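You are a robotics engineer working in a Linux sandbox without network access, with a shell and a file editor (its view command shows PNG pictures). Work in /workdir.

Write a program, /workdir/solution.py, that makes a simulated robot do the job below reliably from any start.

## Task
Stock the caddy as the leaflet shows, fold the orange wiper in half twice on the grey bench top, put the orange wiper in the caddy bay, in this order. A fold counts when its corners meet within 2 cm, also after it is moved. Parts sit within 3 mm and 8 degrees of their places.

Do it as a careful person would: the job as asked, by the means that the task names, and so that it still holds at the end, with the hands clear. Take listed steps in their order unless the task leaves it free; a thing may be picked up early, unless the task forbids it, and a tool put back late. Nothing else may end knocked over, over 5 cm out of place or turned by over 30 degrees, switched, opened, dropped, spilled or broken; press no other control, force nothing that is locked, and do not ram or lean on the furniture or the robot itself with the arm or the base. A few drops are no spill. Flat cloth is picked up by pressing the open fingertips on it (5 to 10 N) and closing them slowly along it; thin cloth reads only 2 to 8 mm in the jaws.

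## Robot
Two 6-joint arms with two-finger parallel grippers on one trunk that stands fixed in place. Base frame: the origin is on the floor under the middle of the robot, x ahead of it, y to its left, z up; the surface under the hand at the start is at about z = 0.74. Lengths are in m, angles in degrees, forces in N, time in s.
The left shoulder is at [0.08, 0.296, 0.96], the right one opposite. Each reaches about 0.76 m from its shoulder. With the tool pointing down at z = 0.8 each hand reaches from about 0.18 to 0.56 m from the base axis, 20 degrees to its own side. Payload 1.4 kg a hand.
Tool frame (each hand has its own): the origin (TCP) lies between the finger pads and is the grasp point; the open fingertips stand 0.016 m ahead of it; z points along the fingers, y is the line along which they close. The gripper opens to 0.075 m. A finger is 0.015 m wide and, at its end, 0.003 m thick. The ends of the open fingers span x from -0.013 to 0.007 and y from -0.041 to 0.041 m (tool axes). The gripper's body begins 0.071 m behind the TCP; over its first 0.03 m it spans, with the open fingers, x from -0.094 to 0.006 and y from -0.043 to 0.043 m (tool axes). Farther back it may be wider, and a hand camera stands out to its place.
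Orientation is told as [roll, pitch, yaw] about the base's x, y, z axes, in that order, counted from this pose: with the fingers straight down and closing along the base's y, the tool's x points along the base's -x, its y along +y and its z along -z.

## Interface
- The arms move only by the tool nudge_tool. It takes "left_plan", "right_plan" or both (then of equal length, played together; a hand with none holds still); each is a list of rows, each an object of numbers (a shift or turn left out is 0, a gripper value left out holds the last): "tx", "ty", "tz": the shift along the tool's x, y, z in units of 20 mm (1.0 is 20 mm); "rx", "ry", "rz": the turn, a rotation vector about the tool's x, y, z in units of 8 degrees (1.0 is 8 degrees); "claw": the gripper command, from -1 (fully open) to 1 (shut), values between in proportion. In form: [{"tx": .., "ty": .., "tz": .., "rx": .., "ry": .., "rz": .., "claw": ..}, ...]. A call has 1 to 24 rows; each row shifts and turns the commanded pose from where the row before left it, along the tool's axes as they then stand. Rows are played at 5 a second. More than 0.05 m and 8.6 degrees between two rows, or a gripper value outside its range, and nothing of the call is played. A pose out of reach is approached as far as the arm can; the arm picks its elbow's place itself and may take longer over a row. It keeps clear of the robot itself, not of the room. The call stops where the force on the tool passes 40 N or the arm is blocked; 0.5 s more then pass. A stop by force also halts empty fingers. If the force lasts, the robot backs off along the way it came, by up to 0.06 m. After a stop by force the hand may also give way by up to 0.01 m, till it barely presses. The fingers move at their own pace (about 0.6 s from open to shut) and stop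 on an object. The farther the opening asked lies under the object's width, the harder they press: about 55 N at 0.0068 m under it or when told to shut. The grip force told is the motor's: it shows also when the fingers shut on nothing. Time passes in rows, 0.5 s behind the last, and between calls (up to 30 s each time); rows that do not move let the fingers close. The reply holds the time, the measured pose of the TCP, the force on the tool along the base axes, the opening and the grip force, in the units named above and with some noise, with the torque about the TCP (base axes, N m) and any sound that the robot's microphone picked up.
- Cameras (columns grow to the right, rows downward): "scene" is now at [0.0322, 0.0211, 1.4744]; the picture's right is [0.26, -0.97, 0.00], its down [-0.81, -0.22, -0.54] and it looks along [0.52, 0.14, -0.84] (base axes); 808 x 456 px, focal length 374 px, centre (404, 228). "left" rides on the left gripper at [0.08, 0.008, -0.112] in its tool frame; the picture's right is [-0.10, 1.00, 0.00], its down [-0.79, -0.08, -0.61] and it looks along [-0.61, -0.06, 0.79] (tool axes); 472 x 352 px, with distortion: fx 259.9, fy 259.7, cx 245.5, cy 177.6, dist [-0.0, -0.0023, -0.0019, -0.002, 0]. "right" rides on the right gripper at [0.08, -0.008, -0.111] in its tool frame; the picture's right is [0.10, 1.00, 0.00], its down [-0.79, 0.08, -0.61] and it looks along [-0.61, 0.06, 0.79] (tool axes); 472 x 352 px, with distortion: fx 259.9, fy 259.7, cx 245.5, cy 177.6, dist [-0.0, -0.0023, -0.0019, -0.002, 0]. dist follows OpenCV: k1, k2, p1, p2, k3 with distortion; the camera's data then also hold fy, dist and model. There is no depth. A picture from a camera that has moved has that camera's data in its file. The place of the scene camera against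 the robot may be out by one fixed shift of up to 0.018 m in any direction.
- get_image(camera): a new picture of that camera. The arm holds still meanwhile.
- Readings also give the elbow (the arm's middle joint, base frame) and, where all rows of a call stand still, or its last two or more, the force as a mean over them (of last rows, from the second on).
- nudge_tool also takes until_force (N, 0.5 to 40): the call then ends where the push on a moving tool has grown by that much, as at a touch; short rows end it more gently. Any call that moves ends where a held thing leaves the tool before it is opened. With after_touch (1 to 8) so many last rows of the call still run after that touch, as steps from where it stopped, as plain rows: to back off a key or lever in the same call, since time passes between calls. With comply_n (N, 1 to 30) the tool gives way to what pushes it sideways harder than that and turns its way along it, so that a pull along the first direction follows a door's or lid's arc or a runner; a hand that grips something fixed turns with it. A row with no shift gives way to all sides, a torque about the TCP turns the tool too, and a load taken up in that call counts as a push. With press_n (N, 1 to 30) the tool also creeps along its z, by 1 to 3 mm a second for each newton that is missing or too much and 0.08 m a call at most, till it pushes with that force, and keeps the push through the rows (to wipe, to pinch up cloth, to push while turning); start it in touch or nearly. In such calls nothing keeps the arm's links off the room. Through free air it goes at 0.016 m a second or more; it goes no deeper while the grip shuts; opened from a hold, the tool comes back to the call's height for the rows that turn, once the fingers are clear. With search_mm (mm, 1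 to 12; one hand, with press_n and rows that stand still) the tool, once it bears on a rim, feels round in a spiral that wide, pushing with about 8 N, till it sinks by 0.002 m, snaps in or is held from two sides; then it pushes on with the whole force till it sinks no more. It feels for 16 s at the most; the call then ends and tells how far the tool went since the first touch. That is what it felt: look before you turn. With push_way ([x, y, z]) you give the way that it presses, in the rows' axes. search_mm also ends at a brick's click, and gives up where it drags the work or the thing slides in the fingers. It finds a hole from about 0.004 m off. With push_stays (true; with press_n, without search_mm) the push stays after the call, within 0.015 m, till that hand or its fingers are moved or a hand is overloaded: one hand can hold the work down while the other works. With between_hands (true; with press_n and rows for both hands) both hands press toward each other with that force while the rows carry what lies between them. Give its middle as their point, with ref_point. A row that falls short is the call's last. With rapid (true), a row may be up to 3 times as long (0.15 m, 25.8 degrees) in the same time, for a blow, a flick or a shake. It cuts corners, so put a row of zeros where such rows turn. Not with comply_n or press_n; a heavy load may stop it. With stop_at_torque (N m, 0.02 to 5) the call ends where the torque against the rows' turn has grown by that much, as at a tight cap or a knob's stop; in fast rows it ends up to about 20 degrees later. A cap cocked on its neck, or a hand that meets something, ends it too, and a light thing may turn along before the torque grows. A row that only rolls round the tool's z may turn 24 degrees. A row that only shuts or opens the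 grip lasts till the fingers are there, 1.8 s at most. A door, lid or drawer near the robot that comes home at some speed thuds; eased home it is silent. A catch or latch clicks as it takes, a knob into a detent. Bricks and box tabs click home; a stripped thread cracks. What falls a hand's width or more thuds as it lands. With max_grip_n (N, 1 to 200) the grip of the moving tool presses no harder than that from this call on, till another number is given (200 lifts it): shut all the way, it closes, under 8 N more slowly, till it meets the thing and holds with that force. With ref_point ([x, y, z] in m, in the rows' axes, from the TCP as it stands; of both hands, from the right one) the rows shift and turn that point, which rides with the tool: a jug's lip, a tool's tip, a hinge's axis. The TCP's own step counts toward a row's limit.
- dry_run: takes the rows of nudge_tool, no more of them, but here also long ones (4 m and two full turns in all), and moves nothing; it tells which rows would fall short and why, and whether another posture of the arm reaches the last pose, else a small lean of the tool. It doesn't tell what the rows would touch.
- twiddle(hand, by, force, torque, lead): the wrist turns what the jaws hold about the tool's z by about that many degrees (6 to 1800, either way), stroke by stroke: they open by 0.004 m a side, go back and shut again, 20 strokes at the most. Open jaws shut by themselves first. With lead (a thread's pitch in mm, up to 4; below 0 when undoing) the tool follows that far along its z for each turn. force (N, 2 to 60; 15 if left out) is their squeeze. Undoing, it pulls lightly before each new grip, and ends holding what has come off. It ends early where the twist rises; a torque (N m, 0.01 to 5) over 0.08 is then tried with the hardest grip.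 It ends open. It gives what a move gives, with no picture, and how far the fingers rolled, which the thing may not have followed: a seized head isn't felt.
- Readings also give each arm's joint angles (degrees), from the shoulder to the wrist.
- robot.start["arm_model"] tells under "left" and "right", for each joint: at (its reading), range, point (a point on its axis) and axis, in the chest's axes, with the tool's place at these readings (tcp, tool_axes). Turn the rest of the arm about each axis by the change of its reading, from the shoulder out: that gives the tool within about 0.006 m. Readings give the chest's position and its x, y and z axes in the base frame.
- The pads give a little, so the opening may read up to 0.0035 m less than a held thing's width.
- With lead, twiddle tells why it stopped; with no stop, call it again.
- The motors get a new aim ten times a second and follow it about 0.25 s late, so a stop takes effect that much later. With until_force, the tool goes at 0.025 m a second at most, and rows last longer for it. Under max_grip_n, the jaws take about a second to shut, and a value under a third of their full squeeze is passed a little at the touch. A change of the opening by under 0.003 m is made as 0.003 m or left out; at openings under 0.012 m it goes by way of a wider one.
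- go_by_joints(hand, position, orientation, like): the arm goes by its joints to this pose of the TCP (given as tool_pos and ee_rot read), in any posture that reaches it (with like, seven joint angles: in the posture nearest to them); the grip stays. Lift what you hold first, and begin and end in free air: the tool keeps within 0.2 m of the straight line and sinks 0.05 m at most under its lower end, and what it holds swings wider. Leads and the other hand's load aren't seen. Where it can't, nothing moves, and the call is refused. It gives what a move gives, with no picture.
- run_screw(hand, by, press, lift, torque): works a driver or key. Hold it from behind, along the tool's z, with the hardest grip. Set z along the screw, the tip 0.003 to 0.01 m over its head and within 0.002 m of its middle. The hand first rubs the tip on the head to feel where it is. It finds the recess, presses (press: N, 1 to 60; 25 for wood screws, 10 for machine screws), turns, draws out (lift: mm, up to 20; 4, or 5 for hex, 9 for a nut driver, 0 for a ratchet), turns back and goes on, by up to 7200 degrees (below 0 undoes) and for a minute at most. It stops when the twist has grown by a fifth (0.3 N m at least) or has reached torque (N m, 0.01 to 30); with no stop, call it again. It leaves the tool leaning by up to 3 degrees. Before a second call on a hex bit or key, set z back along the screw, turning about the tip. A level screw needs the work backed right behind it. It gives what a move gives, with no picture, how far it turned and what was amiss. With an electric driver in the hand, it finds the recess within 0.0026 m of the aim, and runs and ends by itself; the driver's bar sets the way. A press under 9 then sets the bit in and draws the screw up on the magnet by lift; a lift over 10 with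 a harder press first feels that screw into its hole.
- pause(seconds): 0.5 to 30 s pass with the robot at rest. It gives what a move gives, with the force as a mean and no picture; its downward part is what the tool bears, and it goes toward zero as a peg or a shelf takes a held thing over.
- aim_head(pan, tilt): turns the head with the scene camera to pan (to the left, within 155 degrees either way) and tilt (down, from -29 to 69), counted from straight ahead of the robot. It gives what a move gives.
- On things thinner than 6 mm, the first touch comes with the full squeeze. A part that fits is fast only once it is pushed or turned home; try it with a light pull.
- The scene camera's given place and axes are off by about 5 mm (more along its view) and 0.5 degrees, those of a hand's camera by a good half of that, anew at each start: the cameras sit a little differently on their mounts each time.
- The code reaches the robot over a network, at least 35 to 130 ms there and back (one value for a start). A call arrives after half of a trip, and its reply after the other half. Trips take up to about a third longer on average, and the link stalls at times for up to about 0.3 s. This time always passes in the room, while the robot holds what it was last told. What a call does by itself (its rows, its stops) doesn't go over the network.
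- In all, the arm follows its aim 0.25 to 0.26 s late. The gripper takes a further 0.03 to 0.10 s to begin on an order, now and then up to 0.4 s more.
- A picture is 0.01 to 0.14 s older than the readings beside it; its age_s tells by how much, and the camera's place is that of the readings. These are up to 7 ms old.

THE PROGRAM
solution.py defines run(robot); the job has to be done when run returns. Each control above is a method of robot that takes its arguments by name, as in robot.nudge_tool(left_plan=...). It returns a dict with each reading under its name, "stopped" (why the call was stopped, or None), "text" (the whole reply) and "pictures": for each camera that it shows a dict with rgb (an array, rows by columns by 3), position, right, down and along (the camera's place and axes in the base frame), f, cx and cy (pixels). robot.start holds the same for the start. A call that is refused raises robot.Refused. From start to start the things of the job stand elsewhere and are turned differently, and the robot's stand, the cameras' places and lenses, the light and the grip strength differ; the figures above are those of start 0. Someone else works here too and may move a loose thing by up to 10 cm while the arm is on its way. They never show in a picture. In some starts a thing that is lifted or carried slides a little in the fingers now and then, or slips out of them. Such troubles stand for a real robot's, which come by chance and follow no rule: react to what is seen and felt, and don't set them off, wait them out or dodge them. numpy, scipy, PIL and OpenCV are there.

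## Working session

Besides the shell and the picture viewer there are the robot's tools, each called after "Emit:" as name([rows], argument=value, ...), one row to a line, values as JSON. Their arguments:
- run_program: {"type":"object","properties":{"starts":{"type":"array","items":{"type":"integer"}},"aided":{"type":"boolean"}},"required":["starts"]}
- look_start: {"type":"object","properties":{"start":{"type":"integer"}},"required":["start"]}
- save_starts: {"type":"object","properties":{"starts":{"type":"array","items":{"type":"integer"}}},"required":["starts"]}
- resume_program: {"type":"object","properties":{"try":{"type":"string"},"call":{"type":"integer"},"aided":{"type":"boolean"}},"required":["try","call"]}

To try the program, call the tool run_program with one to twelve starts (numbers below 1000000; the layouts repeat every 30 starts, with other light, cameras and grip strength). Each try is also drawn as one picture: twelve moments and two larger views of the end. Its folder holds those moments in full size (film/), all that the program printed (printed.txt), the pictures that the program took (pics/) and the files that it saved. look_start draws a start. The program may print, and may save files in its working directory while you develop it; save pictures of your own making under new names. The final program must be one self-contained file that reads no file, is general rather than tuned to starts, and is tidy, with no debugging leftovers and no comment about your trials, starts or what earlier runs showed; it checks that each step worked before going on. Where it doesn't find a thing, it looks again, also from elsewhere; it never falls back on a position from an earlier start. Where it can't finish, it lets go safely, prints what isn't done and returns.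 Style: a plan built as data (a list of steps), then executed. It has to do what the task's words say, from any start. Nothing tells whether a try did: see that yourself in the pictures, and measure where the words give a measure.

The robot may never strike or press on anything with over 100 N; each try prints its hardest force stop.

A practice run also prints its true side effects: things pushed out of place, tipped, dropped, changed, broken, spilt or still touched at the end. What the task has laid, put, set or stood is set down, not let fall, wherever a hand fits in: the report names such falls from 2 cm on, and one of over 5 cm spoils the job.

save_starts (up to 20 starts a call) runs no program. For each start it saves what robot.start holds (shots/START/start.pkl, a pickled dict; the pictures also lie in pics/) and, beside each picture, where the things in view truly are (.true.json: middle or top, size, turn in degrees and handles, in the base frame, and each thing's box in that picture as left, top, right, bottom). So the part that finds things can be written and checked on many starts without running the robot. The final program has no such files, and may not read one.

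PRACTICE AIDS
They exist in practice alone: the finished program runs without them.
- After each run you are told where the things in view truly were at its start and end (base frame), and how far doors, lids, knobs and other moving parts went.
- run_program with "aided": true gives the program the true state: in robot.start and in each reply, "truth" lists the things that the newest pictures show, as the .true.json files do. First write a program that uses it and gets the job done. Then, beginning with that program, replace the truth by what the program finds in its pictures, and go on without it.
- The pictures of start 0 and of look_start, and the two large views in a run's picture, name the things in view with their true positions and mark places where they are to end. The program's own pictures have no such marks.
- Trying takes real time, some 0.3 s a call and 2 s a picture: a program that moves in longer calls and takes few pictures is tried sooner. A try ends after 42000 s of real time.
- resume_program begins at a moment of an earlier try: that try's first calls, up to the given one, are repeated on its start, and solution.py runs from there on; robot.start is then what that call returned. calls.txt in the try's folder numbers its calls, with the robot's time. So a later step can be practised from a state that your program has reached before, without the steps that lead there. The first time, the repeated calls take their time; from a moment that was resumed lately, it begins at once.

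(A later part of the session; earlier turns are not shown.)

View /workdir/view/v.png

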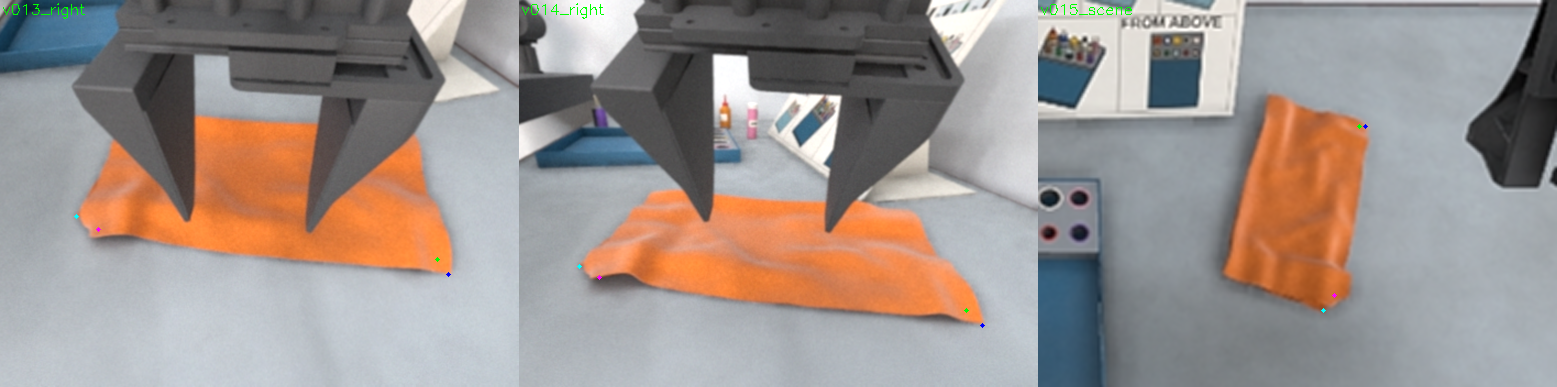

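```bash
cd /workdir/dev; python3 - <<'E'
p='src/66_folding.py'; s=open(p).read()
s=s.replace("""    motion = pose_of(-0.07 * opened.along + 2 * PLY * UP)
""","""    motions = [pose_of(back * opened.along + 2 * PLY * UP) for back in (-0.07, -0.035, 0, 0.035)]
    motion = min(motions, key=lambda motion: best_holds(room, pinches, motions=[motion])[1] + 50 * motion[0, 3])
""")
open(p,'w').write(s)
E
cat > c40.py <<'E'
def run(robot):
    rig,caddy=dev_setup(robot,park=False); room=dev_room(caddy)
    o=survey(rig,'strip'); fold_second(rig,room,o); park(rig,room); o=survey(rig,'square'); o.misfit(HALF_SIDE,HALF_SIDE)
E
python3 build.py c40.py 25; cat > t2.py <<'E'
from lib import *
import lib,rooms,time; lib._D.on=False
room=rooms.room_of(25,True)
o=Outline(load_view('../runs/092_start25/v012_scene.pkl'))
opened, closed = Hem.toward(o, -105), Hem.toward(o, 75)
width = (closed.middle - opened.middle) @ opened.inward
P = second_pleats(opened.middle + width * opened.inward, opened.middle); print(P['right'][0].place,P['left'][0].place,heading_of(opened.inward))
for b in (-0.07,-0.035,0,0.035):
    m=pose_of(b*opened.along); h,c=best_holds(room,P,motions=[m]); print(b,c,h and [(round(k.heading),k.lean) for k in h.values()],[len(holds_for(room,hd,p,[m])) for hd in P for p in P[hd]])
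E
python3 t2.py; tail -1 ../runs/092_start25/calls.txt
```

```text
[ 0.3741 -0.3018  0.742 ] [ 0.4417 -0.199   0.744 ] 56.6733555616316
-0.07 200 None [0, 0, 0, 5]
-0.035 200 None [0, 0, 0, 5]
0 200 None [0, 0, 0, 5]
0.035 200 None [0, 0, 0, 5]
183 326.9 s get_image
```

```bash
cd /workdir/dev; python3 - <<'E'
p='src/66_folding.py'; s=open(p).read()
a=s.index("def crease_pleats"); b=s.index("def double_over")
s=s[:a]+'''def first_pleats(end, inward):
    """The pleats that raise a crease near one of its ends, for a hand that stands either way round."""
    return [Pinch(end + inset * inward, np.cross(UP, inward), facing=facing)
            for facing, inset in ((inward, PLEAT_INSET), (-inward, PLEAT_INSET + FINGER_WIDTH))]


def second_pleats(closed, opened):
    """The pleats on the middles of the doubled cloth's closed and open edges."""
    across, turns = unit(opened - closed), np.arange(0, 91, 15)
    return {"left": [Pinch(closed + PLEAT_INSET * across + PLY * UP, np.cross(UP, facing), facing=facing, cost=(turn / 20) ** 2)
                     for turn, facing in zip(turns, level(heading_of(across) + turns))],
            "right": [Pinch(opened - 0.004 * across, np.cross(UP, across), facing=-across, least_lean=30)]}


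'''+s[b:]
s=s.replace("crease_pleats(","first_pleats(")
open(p,'w').write(s)
E
python3 build.py c40.py 25; python3 t2.py
```

```text
[ 0.3741 -0.3018  0.742 ] [ 0.4417 -0.199   0.744 ] 56.6733555616316
-0.07 14.322566337017353 [(-63, 40), (57, 35)] [0, 0, 0, 1, 1, 1, 3, 5]
-0.035 14.294829980434514 [(-63, 40), (57, 35)] [0, 0, 0, 1, 1, 2, 3, 5]
0 13.976637366912064 [(-63, 40), (57, 35)] [0, 0, 0, 1, 2, 3, 3, 5]
0.035 19.826892439478826 [(-48, 45), (57, 35)] [0, 0, 0, 0, 1, 2, 1, 5]
```

Emit:
resume_program(try="092_start25", call=183, aided=true)

```text
start 25: the program ran to its end; ended at 374 s after 31 calls; force stops 0; side effects: none; picture: runs/093_start25/film.png
truly, at the start (base frame, m): oil bottle middle [0.507, 0.265, 0.784], turned -85.0 degrees; spirit bottle middle [0.41, 0.229, 0.778], turned -69.0 degrees; grease pot middle [0.462, 0.385, 0.764], turned 4.0 degrees; polish bottle middle [0.58, 0.252, 0.774], turned -128.0 degrees; swab tube middle [0.555, 0.142, 0.78], turned 46.0 degrees; brass brush middle [0.453, 0.217, 0.781], turned -90.0 degrees; go gauge middle [0.301, 0.254, 0.773], turned -85.0 degrees; loupe middle [0.197, 0.29, 0.761], turned 62.0 degrees; no-go gauge middle [0.254, 0.328, 0.773], turned -67.0 degrees; bristle brush middle [0.225, 0.215, 0.781], turned -93.0 degrees; orange wiper middle [0.373, -0.197, 0.763], its own corners [[0.375, -0.222, 0.741], [0.304, -0.263, 0.741], [0.411, -0.177, 0.748], [0.425, -0.092, 0.741]], 23% lying open; grey bench top top [0.498, -0.16, 0.74], turned -90.0 degrees; caddy bay top [0.298, 0.055, 0.744], turned -90.0 degrees; care caddy middle [0.348, 0.055, 0.752], turned -90.0 degrees; leaflet middle [0.707, -0.02, 0.873], turned -88.0 degrees
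truly, at the end (base frame, m): oil bottle middle [0.507, 0.265, 0.784], turned -85.0 degrees; spirit bottle middle [0.41, 0.229, 0.778], turned -69.0 degrees; grease pot middle [0.462, 0.385, 0.764], turned 4.0 degrees; polish bottle middle [0.58, 0.252, 0.774], turned -128.0 degrees; swab tube middle [0.555, 0.142, 0.78], turned 46.0 degrees; brass brush middle [0.453, 0.217, 0.781], turned -90.0 degrees; go gauge middle [0.301, 0.254, 0.773], turned -85.0 degrees; loupe middle [0.197, 0.29, 0.761], turned 62.0 degrees; no-go gauge middle [0.254, 0.328, 0.773], turned -67.0 degrees; bristle brush middle [0.225, 0.215, 0.781], turned -93.0 degrees; orange wiper middle [0.406, -0.212, 0.752], its own corners [[0.432, -0.313, 0.741], [0.465, -0.287, 0.742], [0.48, -0.241, 0.742], [0.395, -0.286, 0.745]], 28% lying open; grey bench top top [0.498, -0.16, 0.74], turned -90.0 degrees; caddy bay top [0.298, 0.055, 0.744], turned -90.0 degrees
```

```bash
cd /workdir/dev; sed -i 's/v=load_view(fs\[int(n)\])/n=max(min(int(n),len(fs)-1),-len(fs)); v=load_view(fs[int(n)])/' full.py; X='wiper (lifted|hanging|# sq|placed)|touch' ./FF.sh 4 0.8 0,2,3,4,5,7,8,9,-5,-4,-2,-1
```

```text
c1 # strip fold1 err [0.0139 0.0147] all 0.2929
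c1 chosen 14.0 [(-63, 40, ([ 0.4417, -0.1988])), (57, 35, ([ 0.3741, -0.3017]))]
c3 edge off 0.0016462820311146965 80
c7 touch {'left': (([-0.9,  2.5, -2. ]), ([0.2, 0.2, 7.2])), 'right': (([-3.9, -1.2, -1.5]), ([-0.9, -0.5,  8.8]))}
c12 closed [0.0035, 0.0016]
c16 wiper lifted [[0.474, -0.378, 0.741], [0.5, -0.367, 0.745], [0.256, -0.215, 0.741], [0.272, -0.235, 0.741]] 0.44 0.782 sides [0.247 0.029 0.287 0.026]
c18 wiper hanging [[0.488, -0.323, 0.791], [0.538, -0.298, 0.766], [0.483, -0.249, 0.741], [0.467, -0.332, 0.789]] 0.14 0.936 sides [0.023 0.061 0.078 0.097]
c23 touch {'left': (([-3.4, -2.9,  0.8]), ([-1.6, -2.7,  2.9])), 'right': (([-0.6,  1.8,  0.1]), ([2. , 3. , 0.4]))}
c25 wiper placed [[0.433, -0.313, 0.741], [0.465, -0.287, 0.745], [0.48, -0.242, 0.742], [0.396, -0.286, 0.743]] 0.27 0.788 sides [0.046 0.041 0.048 0.095]
c25 placed fold1 err [0.0458 0.0475] all 0.0948
c28 opened fold1 err [0.0451 0.0474] all 0.0953
c31 wiper # square [[0.432, -0.313, 0.741], [0.465, -0.287, 0.742], [0.48, -0.241, 0.742], [0.395, -0.286, 0.745]] 0.28 0.785 sides [0.046 0.042 0.048 0.096]
c31 # square fold1 err [0.046  0.0484] all 0.0962
c31 misfit [0.1758 0.1622 0.1423 0.1421] 0.0149 -0.015 0.0003
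s 1r 2l 3r 4l 5r 6s 7l 8r 9s 10l 11r 12l 13r 14s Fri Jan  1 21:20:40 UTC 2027
```

View /workdir/view/v.png

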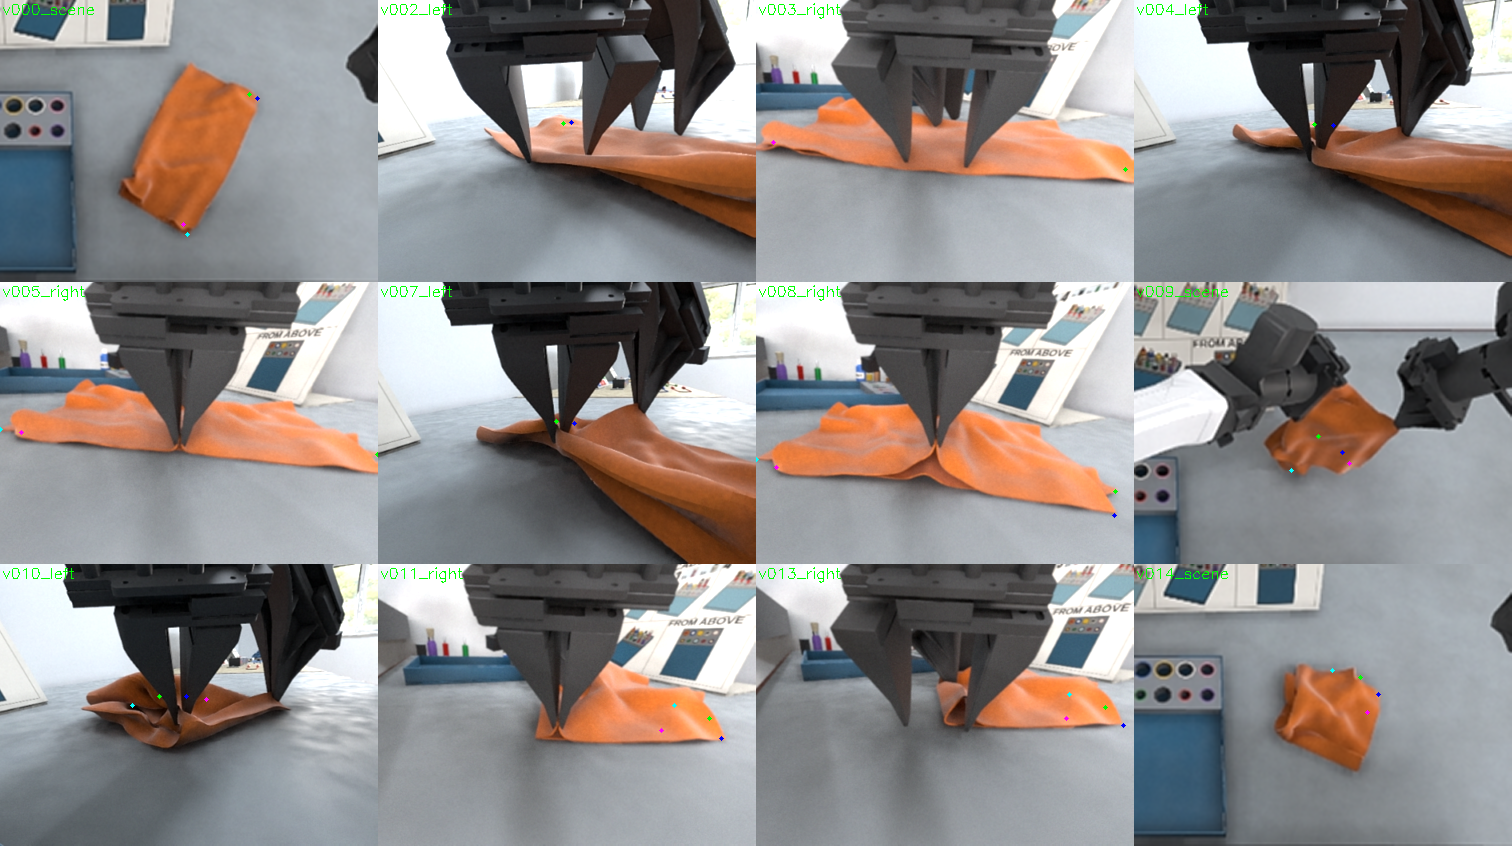

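```bash
cd /workdir/runs; for R in 068 070 071 072 075 076 077 078 079 080; do echo == $R; grep -hE "TRIAL|RESULT|closed \[0|did not|wiper (closed|placed|opened|# sq)" ${R}_*/log.txt | sed 's/^\[[^]]*\] //; s/ sides.*//' | cut -c1-130 | head -16; done
```

```text
== 068
TRIAL near straddle 0.03 0.075 28 20
closed [0.0659]
wiper closed [[0.524, -0.311, 0.741], [0.533, -0.311, 0.746], [0.256, -0.224, 0.741], [0.257, -0.228, 0.741]] 0.5 0.758
RESULT open 0.0659 from tip [0.137 0.137] z [0.741 0.741]
RESULT moved [0. 0. 0. 0.] apart [10.  4.]
TRIAL far straddle 0.024 0.07 -62 20
closed [0.0035]
wiper closed [[0.523, -0.316, 0.745], [0.523, -0.314, 0.741], [0.265, -0.235, 0.741], [0.27, -0.243, 0.741]] 0.44 0.776
RESULT open 0.0035 from tip [0.026 0.026] z [0.833 0.824]
RESULT moved [16.  7. 16. 23.] apart [12. 11.]
TRIAL near straddle 0.024 0.07 30 10
closed [0.0041]
wiper closed [[0.518, -0.327, 0.744], [0.528, -0.313, 0.741], [0.268, -0.235, 0.756], [0.278, -0.233, 0.765]] 0.39 0.772
RESULT open 0.0038 from tip [0.028 0.028] z [0.849 0.859]
RESULT moved [31.  6. 12. 15.] apart [17. 14.]
TRIAL far across 0.03 0.046 72 30
== 070
closed [0.0046]
wiper closed [[0.502, -0.335, 0.741], [0.526, -0.319, 0.747], [0.272, -0.195, 0.761], [0.288, -0.195, 0.768]] 0.45 0.77
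== 071
closed [0.003]
wiper closed [[0.532, -0.331, 0.741], [0.552, -0.313, 0.747], [0.288, -0.222, 0.756], [0.301, -0.218, 0.765]] 0.46 0.77
== 072
closed [0.0041]
wiper closed [[0.531, -0.33, 0.741], [0.552, -0.313, 0.747], [0.288, -0.221, 0.758], [0.294, -0.22, 0.758]] 0.45 0.773
closed [0.0]
wiper closed [[0.511, -0.326, 0.741], [0.527, -0.306, 0.747], [0.281, -0.271, 0.787], [0.278, -0.272, 0.791]] 0.39 0.824
    raise Trouble("the fingers did not catch the wiper")
<run_path>.Trouble: the fingers did not catch the wiper
== 075
== 076
closed [0.0024, 0.0038]
wiper closed [[0.563, -0.429, 0.741], [0.582, -0.418, 0.748], [0.341, -0.307, 0.757], [0.338, -0.307, 0.757]] 0.42 0.768
wiper placed [[0.351, -0.248, 0.744], [0.346, -0.215, 0.741], [0.362, -0.232, 0.76], [0.36, -0.233, 0.761]] 0.25 0.774
wiper opened [[0.351, -0.25, 0.745], [0.339, -0.216, 0.741], [0.35, -0.225, 0.755], [0.355, -0.234, 0.756]] 0.27 0.772
wiper # square [[0.351, -0.25, 0.745], [0.34, -0.215, 0.741], [0.347, -0.219, 0.753], [0.351, -0.231, 0.754]] 0.27 0.769
== 077
== 078
closed [0.0024, 0.0049]
wiper closed [[0.557, -0.432, 0.741], [0.583, -0.419, 0.748], [0.34, -0.307, 0.741], [0.345, -0.302, 0.756]] 0.43 0.77
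wiper placed [[0.332, -0.28, 0.743], [0.324, -0.241, 0.741], [0.344, -0.268, 0.743], [0.345, -0.261, 0.759]] 0.26 0.776
wiper opened [[0.332, -0.28, 0.744], [0.321, -0.242, 0.741], [0.34, -0.268, 0.744], [0.343, -0.273, 0.748]] 0.28 0.773
wiper # square [[0.332, -0.28, 0.745], [0.321, -0.241, 0.741], [0.339, -0.266, 0.747], [0.345, -0.275, 0.751]] 0.29 0.769
closed [0.0038, 0.0032]
wiper closed [[0.338, -0.271, 0.745], [0.319, -0.232, 0.741], [0.343, -0.263, 0.749], [0.34, -0.267, 0.76]] 0.21 0.778
wiper placed [[0.34, -0.261, 0.745], [0.32, -0.227, 0.741], [0.345, -0.252, 0.749], [0.342, -0.257, 0.76]] 0.21 0.778
wiper opened [[0.339, -0.264, 0.75], [0.318, -0.231, 0.741], [0.34, -0.257, 0.749], [0.344, -0.263, 0.755]] 0.23 0.777
    raise Trouble("the fingers did not catch all plies")
<run_path>.Trouble: the fingers did not catch all plies
== 079
TRIAL 0.035 0.035 across 0.04 -21 0 14
closed [0.0019]
wiper closed [[0.594, -0.424, 0.741], [0.605, -0.413, 0.748], [0.328, -0.312, 0.743], [0.336, -0.302, 0.754]] 0.46 0.768
RESULT open 0.0019 moved [27.  1.  1. 63.]
wiper placed [[0.573, -0.436, 0.741], [0.604, -0.413, 0.748], [0.328, -0.313, 0.743], [0.339, -0.302, 0.75]] 0.47 0.768
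wiper opened [[0.573, -0.435, 0.741], [0.604, -0.413, 0.748], [0.327, -0.313, 0.742], [0.329, -0.317, 0.741]] 0.49 0.764
TRIAL 0.1 0.035 across 0.04 -23 0 25
closed [0.0022]
wiper closed [[0.573, -0.438, 0.741], [0.604, -0.413, 0.748], [0.327, -0.314, 0.742], [0.329, -0.317, 0.741]] 0.48 0.766
RESULT open 0.0022 moved [47.  0.  1. 32.]
wiper placed [[0.528, -0.448, 0.741], [0.604, -0.413, 0.748], [0.328, -0.314, 0.742], [0.35, -0.336, 0.741]] 0.47 0.767
wiper opened [[0.529, -0.448, 0.741], [0.604, -0.413, 0.748], [0.328, -0.314, 0.743], [0.348, -0.334, 0.741]] 0.48 0.766
TRIAL 0.17 0.035 across 0.04 -25 20 18
closed [0.0022]
wiper closed [[0.518, -0.435, 0.743], [0.604, -0.413, 0.748], [0.328, -0.314, 0.742], [0.348, -0.334, 0.741]] 0.44 0.769
RESULT open 0.0022 moved [46.  0.  1.  0.]
== 080
```

```bash
cd /workdir/dev; ls; wc -l src/*.py; cat src/00_head.py src/10_arm.py
```

```text
FF.sh
L.sh
S.sh
SS.sh
build.py
c1.py
c10.py
c11.py
c12.py
c12lib.py
c13.py
c14.py
c14lib.py
c15.py
c16.py
c17.py
c18.py
c19.py
c2.py
c20.py
c21.py
c22.py
c23.py
c24.py
c25.py
c26.py
c27.py
c28.py
c29.py
c3.py
c30.py
c31.py
c32.py
c33.py
c34.py
c35.py
c36.py
c37.py
c38.py
c39.py
c4.py
c40.py
c5.py
c6.py
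c7.py
c8.py
c8lib.py
c9.py
cal.pkl
calcache.pkl
crop.py
cu.py
cyc.py
dbg.py
e.py
e1.py
e2.py
e3.py
e4.py
e5.py
e6.py
explore.py
f1.py
f2.py
f3.py
f4.py
f5.py
fit1.py
fit2.py
fit3.py
fit4.py
fit5.py
full.py
g1.py
g2.py
geo0.py
hand0.py
heaps.py
k1.py
k2.py
k3.py
k4.py
k5.py
keepD.pkl
kin.py
lib.py
mm.py
mock.py
mont.py
mv.py
old_62.py
old_62b.py
old_66.py
old_66_folding.py
old_66b.py
old_arm.py
old_fold1.py
old_fold2.py
old_handling.py
old_wiper.py
old_wiper2.py
old_wiper3.py
p1.py
p1fit.py
parts0.py
parts1.py
rooms.py
sc.py
src
sv.py
t1.py
t2.py
t_f.py
t_s.py
t_u.py
t_vp.py
tips0.py
trk.py
tu.py
  107 src/00_head.py
  304 src/10_arm.py
  115 src/20_view.py
  131 src/25_things.py
  281 src/30_deck.py
  201 src/35_parts.py
  175 src/40_room.py
  137 src/60_wiper.py
  211 src/62_handling.py
  176 src/64_spreading.py
  115 src/66_folding.py
 1953 total
"""Stock the press care caddy, fold the orange wiper twice and lay it in the caddy's bay.

Lengths are in metres and angles in degrees unless a name says otherwise. A pose is a
4 x 4 matrix in the base frame. The arms' readings are some degrees off, so the program
first fits their errors to pictures of the caddy's deck and then works in corrected poses.
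"""

from contextlib import suppress
from dataclasses import dataclass, field, replace
from functools import cached_property, partial
from itertools import permutations, product, repeat

import cv2
import numpy as np
from scipy import ndimage
from scipy.optimize import least_squares
from scipy.spatial.distance import cdist
from scipy.spatial.transform import Rotation

BENCH_Z = 0.74
UP = np.array([0.0, 0.0, 1.0])


class Trouble(Exception):
    """A step could not be done."""


# ---------------------------------------------------------------- poses


def pose_of(point, axes=np.eye(3)):
    pose = np.eye(4)
    pose[:3, :3], pose[:3, 3] = axes, point
    return pose


def small_motion(six):
    """The pose given by a shift and a rotation vector in radians."""
    return pose_of(six[:3], Rotation.from_rotvec(six[3:6]).as_matrix())


def turn_about_z(angle):
    return small_motion([0, 0, 0, 0, 0, np.radians(angle)])


def six_of(pose):
    return np.r_[pose[:3, 3], Rotation.from_matrix(pose[:3, :3]).as_rotvec()]


def between(start, end):
    """The end pose as seen from the start pose."""
    return np.linalg.solve(start, end)


def carry(pose, points):
    return np.asarray(points) @ pose[:3, :3].T + pose[:3, 3]


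def shifted(pose, by):
    return pose_of(pose[:3, 3] + by, pose[:3, :3])


def blend(start, end, share):
    turn = Rotation.from_matrix(start[:3, :3].T @ end[:3, :3]).as_rotvec()
    axes = start[:3, :3] @ Rotation.from_rotvec(turn * share).as_matrix()
    return pose_of(start[:3, 3] + share * (end[:3, 3] - start[:3, 3]), axes)


def gap(start, end):
    """Distance and angle between two poses."""
    six = six_of(between(start, end))
    return np.linalg.norm(six[:3]), np.degrees(np.linalg.norm(six[3:]))


def unit(vector):
    vector = np.asarray(vector, float)
    return vector / np.maximum(np.linalg.norm(vector, axis=-1, keepdims=True), 1e-12)


def level(heading):
    """The level unit vector with this heading."""
    angle = np.radians(heading)
    return np.stack([np.cos(angle), np.sin(angle), 0 * angle], -1)


def heading_of(vector):
    return np.degrees(np.arctan2(vector[..., 1], vector[..., 0]))


def wrapped(angle):
    return (angle + 180) % 360 - 180


def at_height(point, z):
    return np.array([point[0], point[1], z])


def tool_axes(heading, lean, roll=0.0):
    """Axes of a tool whose fingers lean from straight down toward a heading."""
    angles = np.stack(np.broadcast_arrays(roll, -np.asarray(lean), heading), -1)
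    return Rotation.from_euler("xyz", angles, degrees=True).as_matrix() * [-1, 1, -1]


def tool_pose(point, heading, lean, roll=0.0):
    return pose_of(point, tool_axes(heading, lean, roll))


# ---------------------------------------------------------------- the arms

SIDE = {"left": 1.0, "right": -1.0}
SHOULDER_OUT, UPPER_ARM, FOREARM, WRIST, HAND, TCP_ASIDE = 0.02, 0.264, 0.2522, 0.074, 0.1666, 0.044
FOREARM_BEND = np.radians(13.76)
JOINT_RANGE = np.array([[-148, 173], [-88, 118], [2, 175], [-88, 88], [2, 178], [-118, 118]], float)
PLAY = 0.16
# For each joint: the angle that its friction makes it trail by, and its stiffness in N m per radian.
FRICTION = np.array([0.22, 0.68, 0.52, 0.25, 0.24, 0.28])
STIFFNESS = np.array([80.0, 80.0, 80.0, 11.0, 11.0, 10.0])
FULL_OPENING = 0.075
FINGER_END = np.array([0.0, 0.0, 0.016])
CAMERA_PLACE = np.array([0.08, 0.0, -0.112])
# A finger from its tip up: z, the x of its sloping edge, its thickness.
FINGER_SHAPE = [(0.014, -0.010, 0.003), (0.005, -0.018, 0.004), (-0.005, -0.027, 0.005), (-0.015, -0.036, 0.007),
                (-0.027, -0.047, 0.012), (-0.040, -0.060, 0.017), (-0.057, -0.090, 0.023)]


def arm_root(hand):
    return np.array([0.06, 0.3 * SIDE[hand], 0.96])


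def solve_arm(hand, points, axes):
    """Joint angles for tool points and axes, and the length that the arm has to spare."""
    side = SIDE[hand]
    tool_x, tool_z = axes[..., :, 0], axes[..., :, 2]
    wrist = points - TCP_ASIDE * tool_x - HAND * tool_z - arm_root(hand)
    swing = heading_of(wrist)
    out, across = level(swing), level(swing + 90)
    pitch = np.arctan2((tool_z * out).sum(-1), tool_z[..., 2] + 0 * swing) % (2 * np.pi)
    far = (wrist * out).sum(-1) - WRIST * np.sin(pitch) - SHOULDER_OUT
    high = wrist[..., 2] - WRIST * np.cos(pitch)
    span = np.hypot(far, high)
    bend = np.arccos(np.clip((span**2 - UPPER_ARM**2 - FOREARM**2) / (2 * UPPER_ARM * FOREARM), -1, 1))
    shoulder = np.arctan2(far, high) - np.arctan2(FOREARM * np.sin(bend), UPPER_ARM + FOREARM * np.cos(bend))
    elbow = bend + FOREARM_BEND
    rest_x = np.cos(pitch)[..., None] * out - np.sin(pitch)[..., None] * UP
    twist = np.arctan2((np.cross(rest_x, tool_x) * tool_z).sum(-1), (rest_x * tool_x).sum(-1))
    sideways = np.pi / 2 + side * np.arcsin(np.clip((tool_z * across).sum(-1), -1, 1))
    angles = [-side * np.radians(swing), shoulder, elbow, pitch - shoulder - elbow, sideways, -side * twist]
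    return np.degrees(np.stack(angles, -1)), UPPER_ARM + FOREARM - span


def in_reach(hand, points, axes, spare=0.012, room=4.0):
    angles, left_over = solve_arm(hand, points, axes)
    inside = (angles > JOINT_RANGE[:, 0] + room) & (angles < JOINT_RANGE[:, 1] - room)
    return inside.all(-1) & (left_over > spare)


def joints_at(hand, pose):
    return solve_arm(hand, pose[:3, 3], pose[:3, :3])[0]


def arm_points(hand, angles):
    """The shoulder, the elbow and the two wrist points at these joint angles."""
    out = level(-SIDE[hand] * angles[..., :1])
    pitches = np.cumsum(np.radians(angles[..., 1:4]), -1) - [0, FOREARM_BEND, 0]
    links = (np.sin(pitches)[..., None] * out + np.cos(pitches)[..., None] * UP) * [[UPPER_ARM], [FOREARM], [WRIST]]
    return np.cumsum(np.concatenate([arm_root(hand) + SHOULDER_OUT * out, links], -2), -2)


def pose_at(hand, angles):
    side = SIDE[hand]
    points = arm_points(hand, angles)
    sideways, twist = np.radians(angles[4:])
    along, across = unit(points[3] - points[2]), level(90 - side * angles[0])
    tool_z = np.sin(sideways) * along - side * np.cos(sideways) * across
    rest_x = np.cross(across, along)
    tool_x = np.cos(twist) * rest_x - side * np.sin(twist) * np.cross(tool_z, rest_x)
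    axes = np.stack([tool_x, np.cross(tool_z, tool_x), tool_z], 1)
    return pose_of(points[3] + HAND * tool_z + TCP_ASIDE * tool_x, axes)


def hand_balls(hand, opening):
    """Balls that fill the hand, in the tool's frame: rows of x, y, z and radius."""
    balls = []
    for z, far_x, thick in FINGER_SHAPE:
        for x in np.linspace(0.007 - thick / 2, far_x + thick / 2, 2 + int((0.007 - far_x) / 0.014)):
            balls += [(x, side * (opening + thick) / 2, z, thick / 2) for side in (-1, 1)]
    balls += [(x, y, -0.076, 0.014) for x in (-0.082, -0.044, -0.006) for y in (-0.034, -0.011, 0.011, 0.034)]
    balls += [(-TCP_ASIDE, 0, z, 0.032) for z in (-0.11, -0.14, -0.17)]
    balls += [(x, 0.004 * SIDE[hand], -0.118, 0.008) for x in (0.005, 0.025, 0.045, 0.06)]
    return np.array(balls + [(0.084, 0.008 * SIDE[hand], -0.117, 0.019)])


def lowest_of(pose):
    """The height of the open hand's lowest point."""
    balls = hand_balls("left", FULL_OPENING)
    return (carry(pose, balls[:, :3])[:, 2] - balls[:, 3]).min()


def reading_error(hand, read, errors, slack=0.0):
    """The motion that takes a pose as read to the real one.

    errors holds six joint offsets and the small motion by which the arm's root is off; slack is
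    where the first joint stands in its play. The other joints sag under the arm's weight.
    """
    angles = joints_at(hand, read)
    points = arm_points(hand, angles)
    out = (points - points[0]) @ level(-SIDE[hand] * angles[0])
    sag = [slack, 0.45 * out[1:].sum(), 0, 3.8 * (out[3] - out[2]), -0.2 * np.tanh((angles[4] - 90) / 15), 0]
    root = pose_of(arm_root(hand))
    real = root @ small_motion(errors[6:]) @ between(root, pose_at(hand, angles + errors[:6] + sag))
    return real @ np.linalg.inv(pose_at(hand, angles))


def give_under(hand, angles, force):
    """By how much the joints give way when the fingertips press with a force."""
    tips = [carry(pose_at(hand, angles + turn), FINGER_END) for turn in np.r_[np.zeros((1, 6)), 0.01 * np.eye(6)]]
    return np.degrees((tips[1:] - tips[0]) @ force / np.radians(0.01) / STIFFNESS)


@dataclass
class Arm:
    """What is known of one arm: its readings, its fitted errors and how it is commanded.

    The command lies beyond the aimed joint angles by lag, which overcomes the joints' friction.
    """

    hand: str
    errors: np.ndarray = field(default_factory=lambda: np.zeros(12))
    camera_error: np.ndarray = field(default_factory=lambda: np.eye(4))
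    lag: np.ndarray = field(default_factory=lambda: np.zeros(6))
    aim: np.ndarray = None
    command: np.ndarray = None
    read: np.ndarray = None
    angles: np.ndarray = None
    force: np.ndarray = None
    opening: float = FULL_OPENING
    slack: float = 0.0

    def take(self, reply, way=()):
        """Take over the readings after the arm has come along a way of joint angles."""
        roll, pitch, yaw = reply[f"{self.hand}_ee_rot"]
        self.read = tool_pose(reply[f"{self.hand}_tool_pos"], yaw, -pitch, roll)
        angles = joints_at(self.hand, self.read)
        if self.angles is not None:
            between_ends = [each[0] for each in way if abs(each[0] - angles[0]) > 0.5]
            for change in np.diff([self.angles[0], *between_ends, angles[0]]):
                self.slack = np.clip(self.slack - change, -PLAY, PLAY)
        self.angles = angles
        self.force = np.array(reply.get(f"{self.hand}_mean force", reply[f"{self.hand}_contact_force"]))
        self.opening = reply[f"{self.hand}_opening"]

    def rebase(self, lag):
        """Reckon the command anew from the readings."""
        self.aim, self.lag = self.angles, lag
        self.command = pose_at(self.hand, self.angles + lag)

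    def steps(self, poses, forces):
        """For each pose as read: the aim, the lag and the command that presses with a force."""
        aim, lag = self.aim, self.lag
        for pose, force in zip(poses, forces):
            before, aim = aim, joints_at(self.hand, pose)
            lag = np.clip(lag + 10 * (aim - before), np.minimum(lag, -FRICTION), np.maximum(lag, FRICTION))
            give = 0 if force is None else give_under(self.hand, aim, force)
            yield aim, lag, pose_at(self.hand, aim + lag + give)

    def error_at(self, read):
        return reading_error(self.hand, read, self.errors, self.slack)

    def as_read(self, real):
        read = real
        for _ in range(3):
            read = np.linalg.solve(self.error_at(read), real)
        return read

    @property
    def pose(self):
        return self.error_at(self.read) @ self.read

    @property
    def point(self):
        return self.pose[:3, 3]

    @property
    def balls(self):
        return balls_at(self.hand, self.pose, self.opening)


def claw_for(opening):
    return float(np.clip(1 - 2 * opening / FULL_OPENING, -1, 1))


def row_between(start, end):
    six = six_of(between(start, end))
    values = np.r_[six[:3] / 0.02, np.degrees(six[3:]) / 8]
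    return dict(zip(("tx", "ty", "tz", "rx", "ry", "rz"), values.tolist()))


def spread(starts, goals, step, turn):
    """Equally many evenly spaced poses for several hands, from their starts to their goals."""
    gaps = np.array([gap(start, goal) for start, goal in zip(starts, goals)])
    count = max(1, int(np.ceil((gaps / [step, turn]).max() - 1e-6)))
    return [[blend(start, goal, (k + 1) / count) for k in range(count)] for start, goal in zip(starts, goals)]


class Rig:
    """The robot, moved and read in corrected poses."""

    def __init__(self, robot):
        self.robot = robot
        self.arms = {hand: Arm(hand) for hand in SIDE}
        self.scene_error = np.eye(4)
        self.take(robot.start)
        for arm in self.arms.values():
            arm.rebase(arm.lag)

    def take(self, reply, ways=None):
        for hand, arm in self.arms.items():
            arm.take(reply, (ways or {}).get(hand, ()))
        return reply

    def play(self, ways, openings=None, forces=None, rest=0, **options):
        """Take hands through equally many poses as read; tells why it stopped, if it did.

        openings and forces hold, for some of the hands, one value for each pose.
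        """
        openings, forces = openings or {}, forces or {}
        steps = {hand: list(self.arms[hand].steps(way, forces.get(hand, [None] * len(way)))) for hand, way in ways.items()}
        plans, lasts = {hand: [] for hand in ways}, [self.arms[hand].command for hand in ways]
        for index, commands in enumerate(zip(*([command for _, _, command in each] for each in steps.values()))):
            for hand, last, poses in zip(ways, lasts, spread(lasts, commands, 0.049, 8.5)):
                jaws = {"claw": claw_for(openings[hand][index])} if hand in openings else {}
                plans[hand] += [{**row_between(*pair), **jaws} for pair in zip([last] + poses, poses)]
            lasts = commands
        before = {hand: self.arms[hand].angles for hand in ways}
        total = len(next(iter(plans.values()))) + rest
        for part in np.array_split(np.arange(total), -(-total // 24)):
            rows = {f"{hand}_plan": [(plan + [{}] * rest)[k] for k in part] for hand, plan in plans.items()}
            reply = self.robot.nudge_tool(**rows, **options)
            stopped = reply["stopped"] or ("out of reach" if "out of reach" in reply["text"] else None)
            if stopped:
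                break
        self.take(reply, {hand: [aim for aim, _, _ in each] for hand, each in steps.items() if not stopped})
        for hand, each in steps.items():
            arm = self.arms[hand]
            arm.aim, arm.lag, arm.command = each[-1]
            dbg_move(self, hand, reply, options)  #dbg
            if stopped:
                arm.rebase(np.zeros(6))
            elif hand not in forces:
                moved = (np.abs(arm.angles - before[hand]) > 0.1) & (np.abs(arm.lag) >= FRICTION)
                lag = np.clip(joints_at(hand, arm.command) - arm.angles, -1.6 * FRICTION, 1.6 * FRICTION)
                arm.rebase(lag + 0.25 * moved * (np.sign(arm.lag) * FRICTION - lag))
        return stopped

    def glide(self, ways, step=0.038, jaws=None, **options):
        """Take hands through equally many poses as read, in steps of a length; jaws tells their openings."""
        fine = {hand: [pose_at(hand, self.arms[hand].aim)] for hand in ways}
        for goals in zip(*ways.values()):
            for hand, poses in zip(ways, spread([each[-1] for each in fine.values()], goals, step, min(7.0, 400 * step))):
                fine[hand] += poses
        openings = {hand: [opening] * len(fine[hand]) for hand, opening in (jaws or {}).items()}
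        return self.play({hand: poses[1:] for hand, poses in fine.items()}, openings, **options)

    def move(self, ways, **options):
        return self.glide({hand: [self.arms[hand].as_read(pose) for pose in way] for hand, way in ways.items()},
                          **options)

    def shift(self, shifts, **options):
        return self.move({hand: [shifted(self.arms[hand].pose, by)] for hand, by in shifts.items()}, **options)

    def settle(self, poses, within=0.001, tries=3, **options):
        """Move hands to poses, and again where they have come to rest beside them."""
        for _ in range(tries):
            off = {hand: [pose] for hand, pose in poses.items()
                   if (np.array(gap(self.arms[hand].pose, pose)) > (within, 0.7)).any()}
            if off:
                halves = {hand: [blend(self.arms[hand].pose, way[0], 0.6)] + way for hand, way in off.items()}
                self.move(halves, **options)

    def press(self, ways, forces, openings=None, **options):
        """Take hands through poses in touch with something, one row each, while they press with forces."""
        return self.play({hand: [self.arms[hand].as_read(pose) for pose in way] for hand, way in ways.items()},
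                         openings, forces, **options)

    def swing(self, goals, **options):
        """Take hands to poses by turning their joints evenly, never sinking below both ends."""
        ways = {}
        for hand, goal in goals.items():
            arm = self.arms[hand]
            last = arm.as_read(goal)
            way = [pose_at(hand, arm.aim + share * (joints_at(hand, last) - arm.aim)) for share in (0.25, 0.5, 0.75)]
            floor = min(lowest_of(arm.read), lowest_of(last))
            ways[hand] = [shifted(pose, UP * max(0, floor - lowest_of(pose))) for pose in way] + [last]
        return self.glide(ways, **options)

    def look(self, camera):
        view = View(self.robot.get_image(camera=camera)["pictures"][camera])
        if camera == "scene":
            view.pose = view.given @ self.scene_error
        else:
            arm = self.arms[camera]
            view.read, view.slack, view.tool, view.opening = arm.read, arm.slack, arm.pose, arm.opening
            view.pose = arm.error_at(arm.read) @ view.given @ arm.camera_error
        view.arms_in_view = [arm.balls for hand, arm in self.arms.items() if hand != camera]
        dbg_view(self, camera, view)  #dbg
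        return view

    def look_round(self):
        return [self.look(camera) for camera in ("scene", *SIDE)]
```

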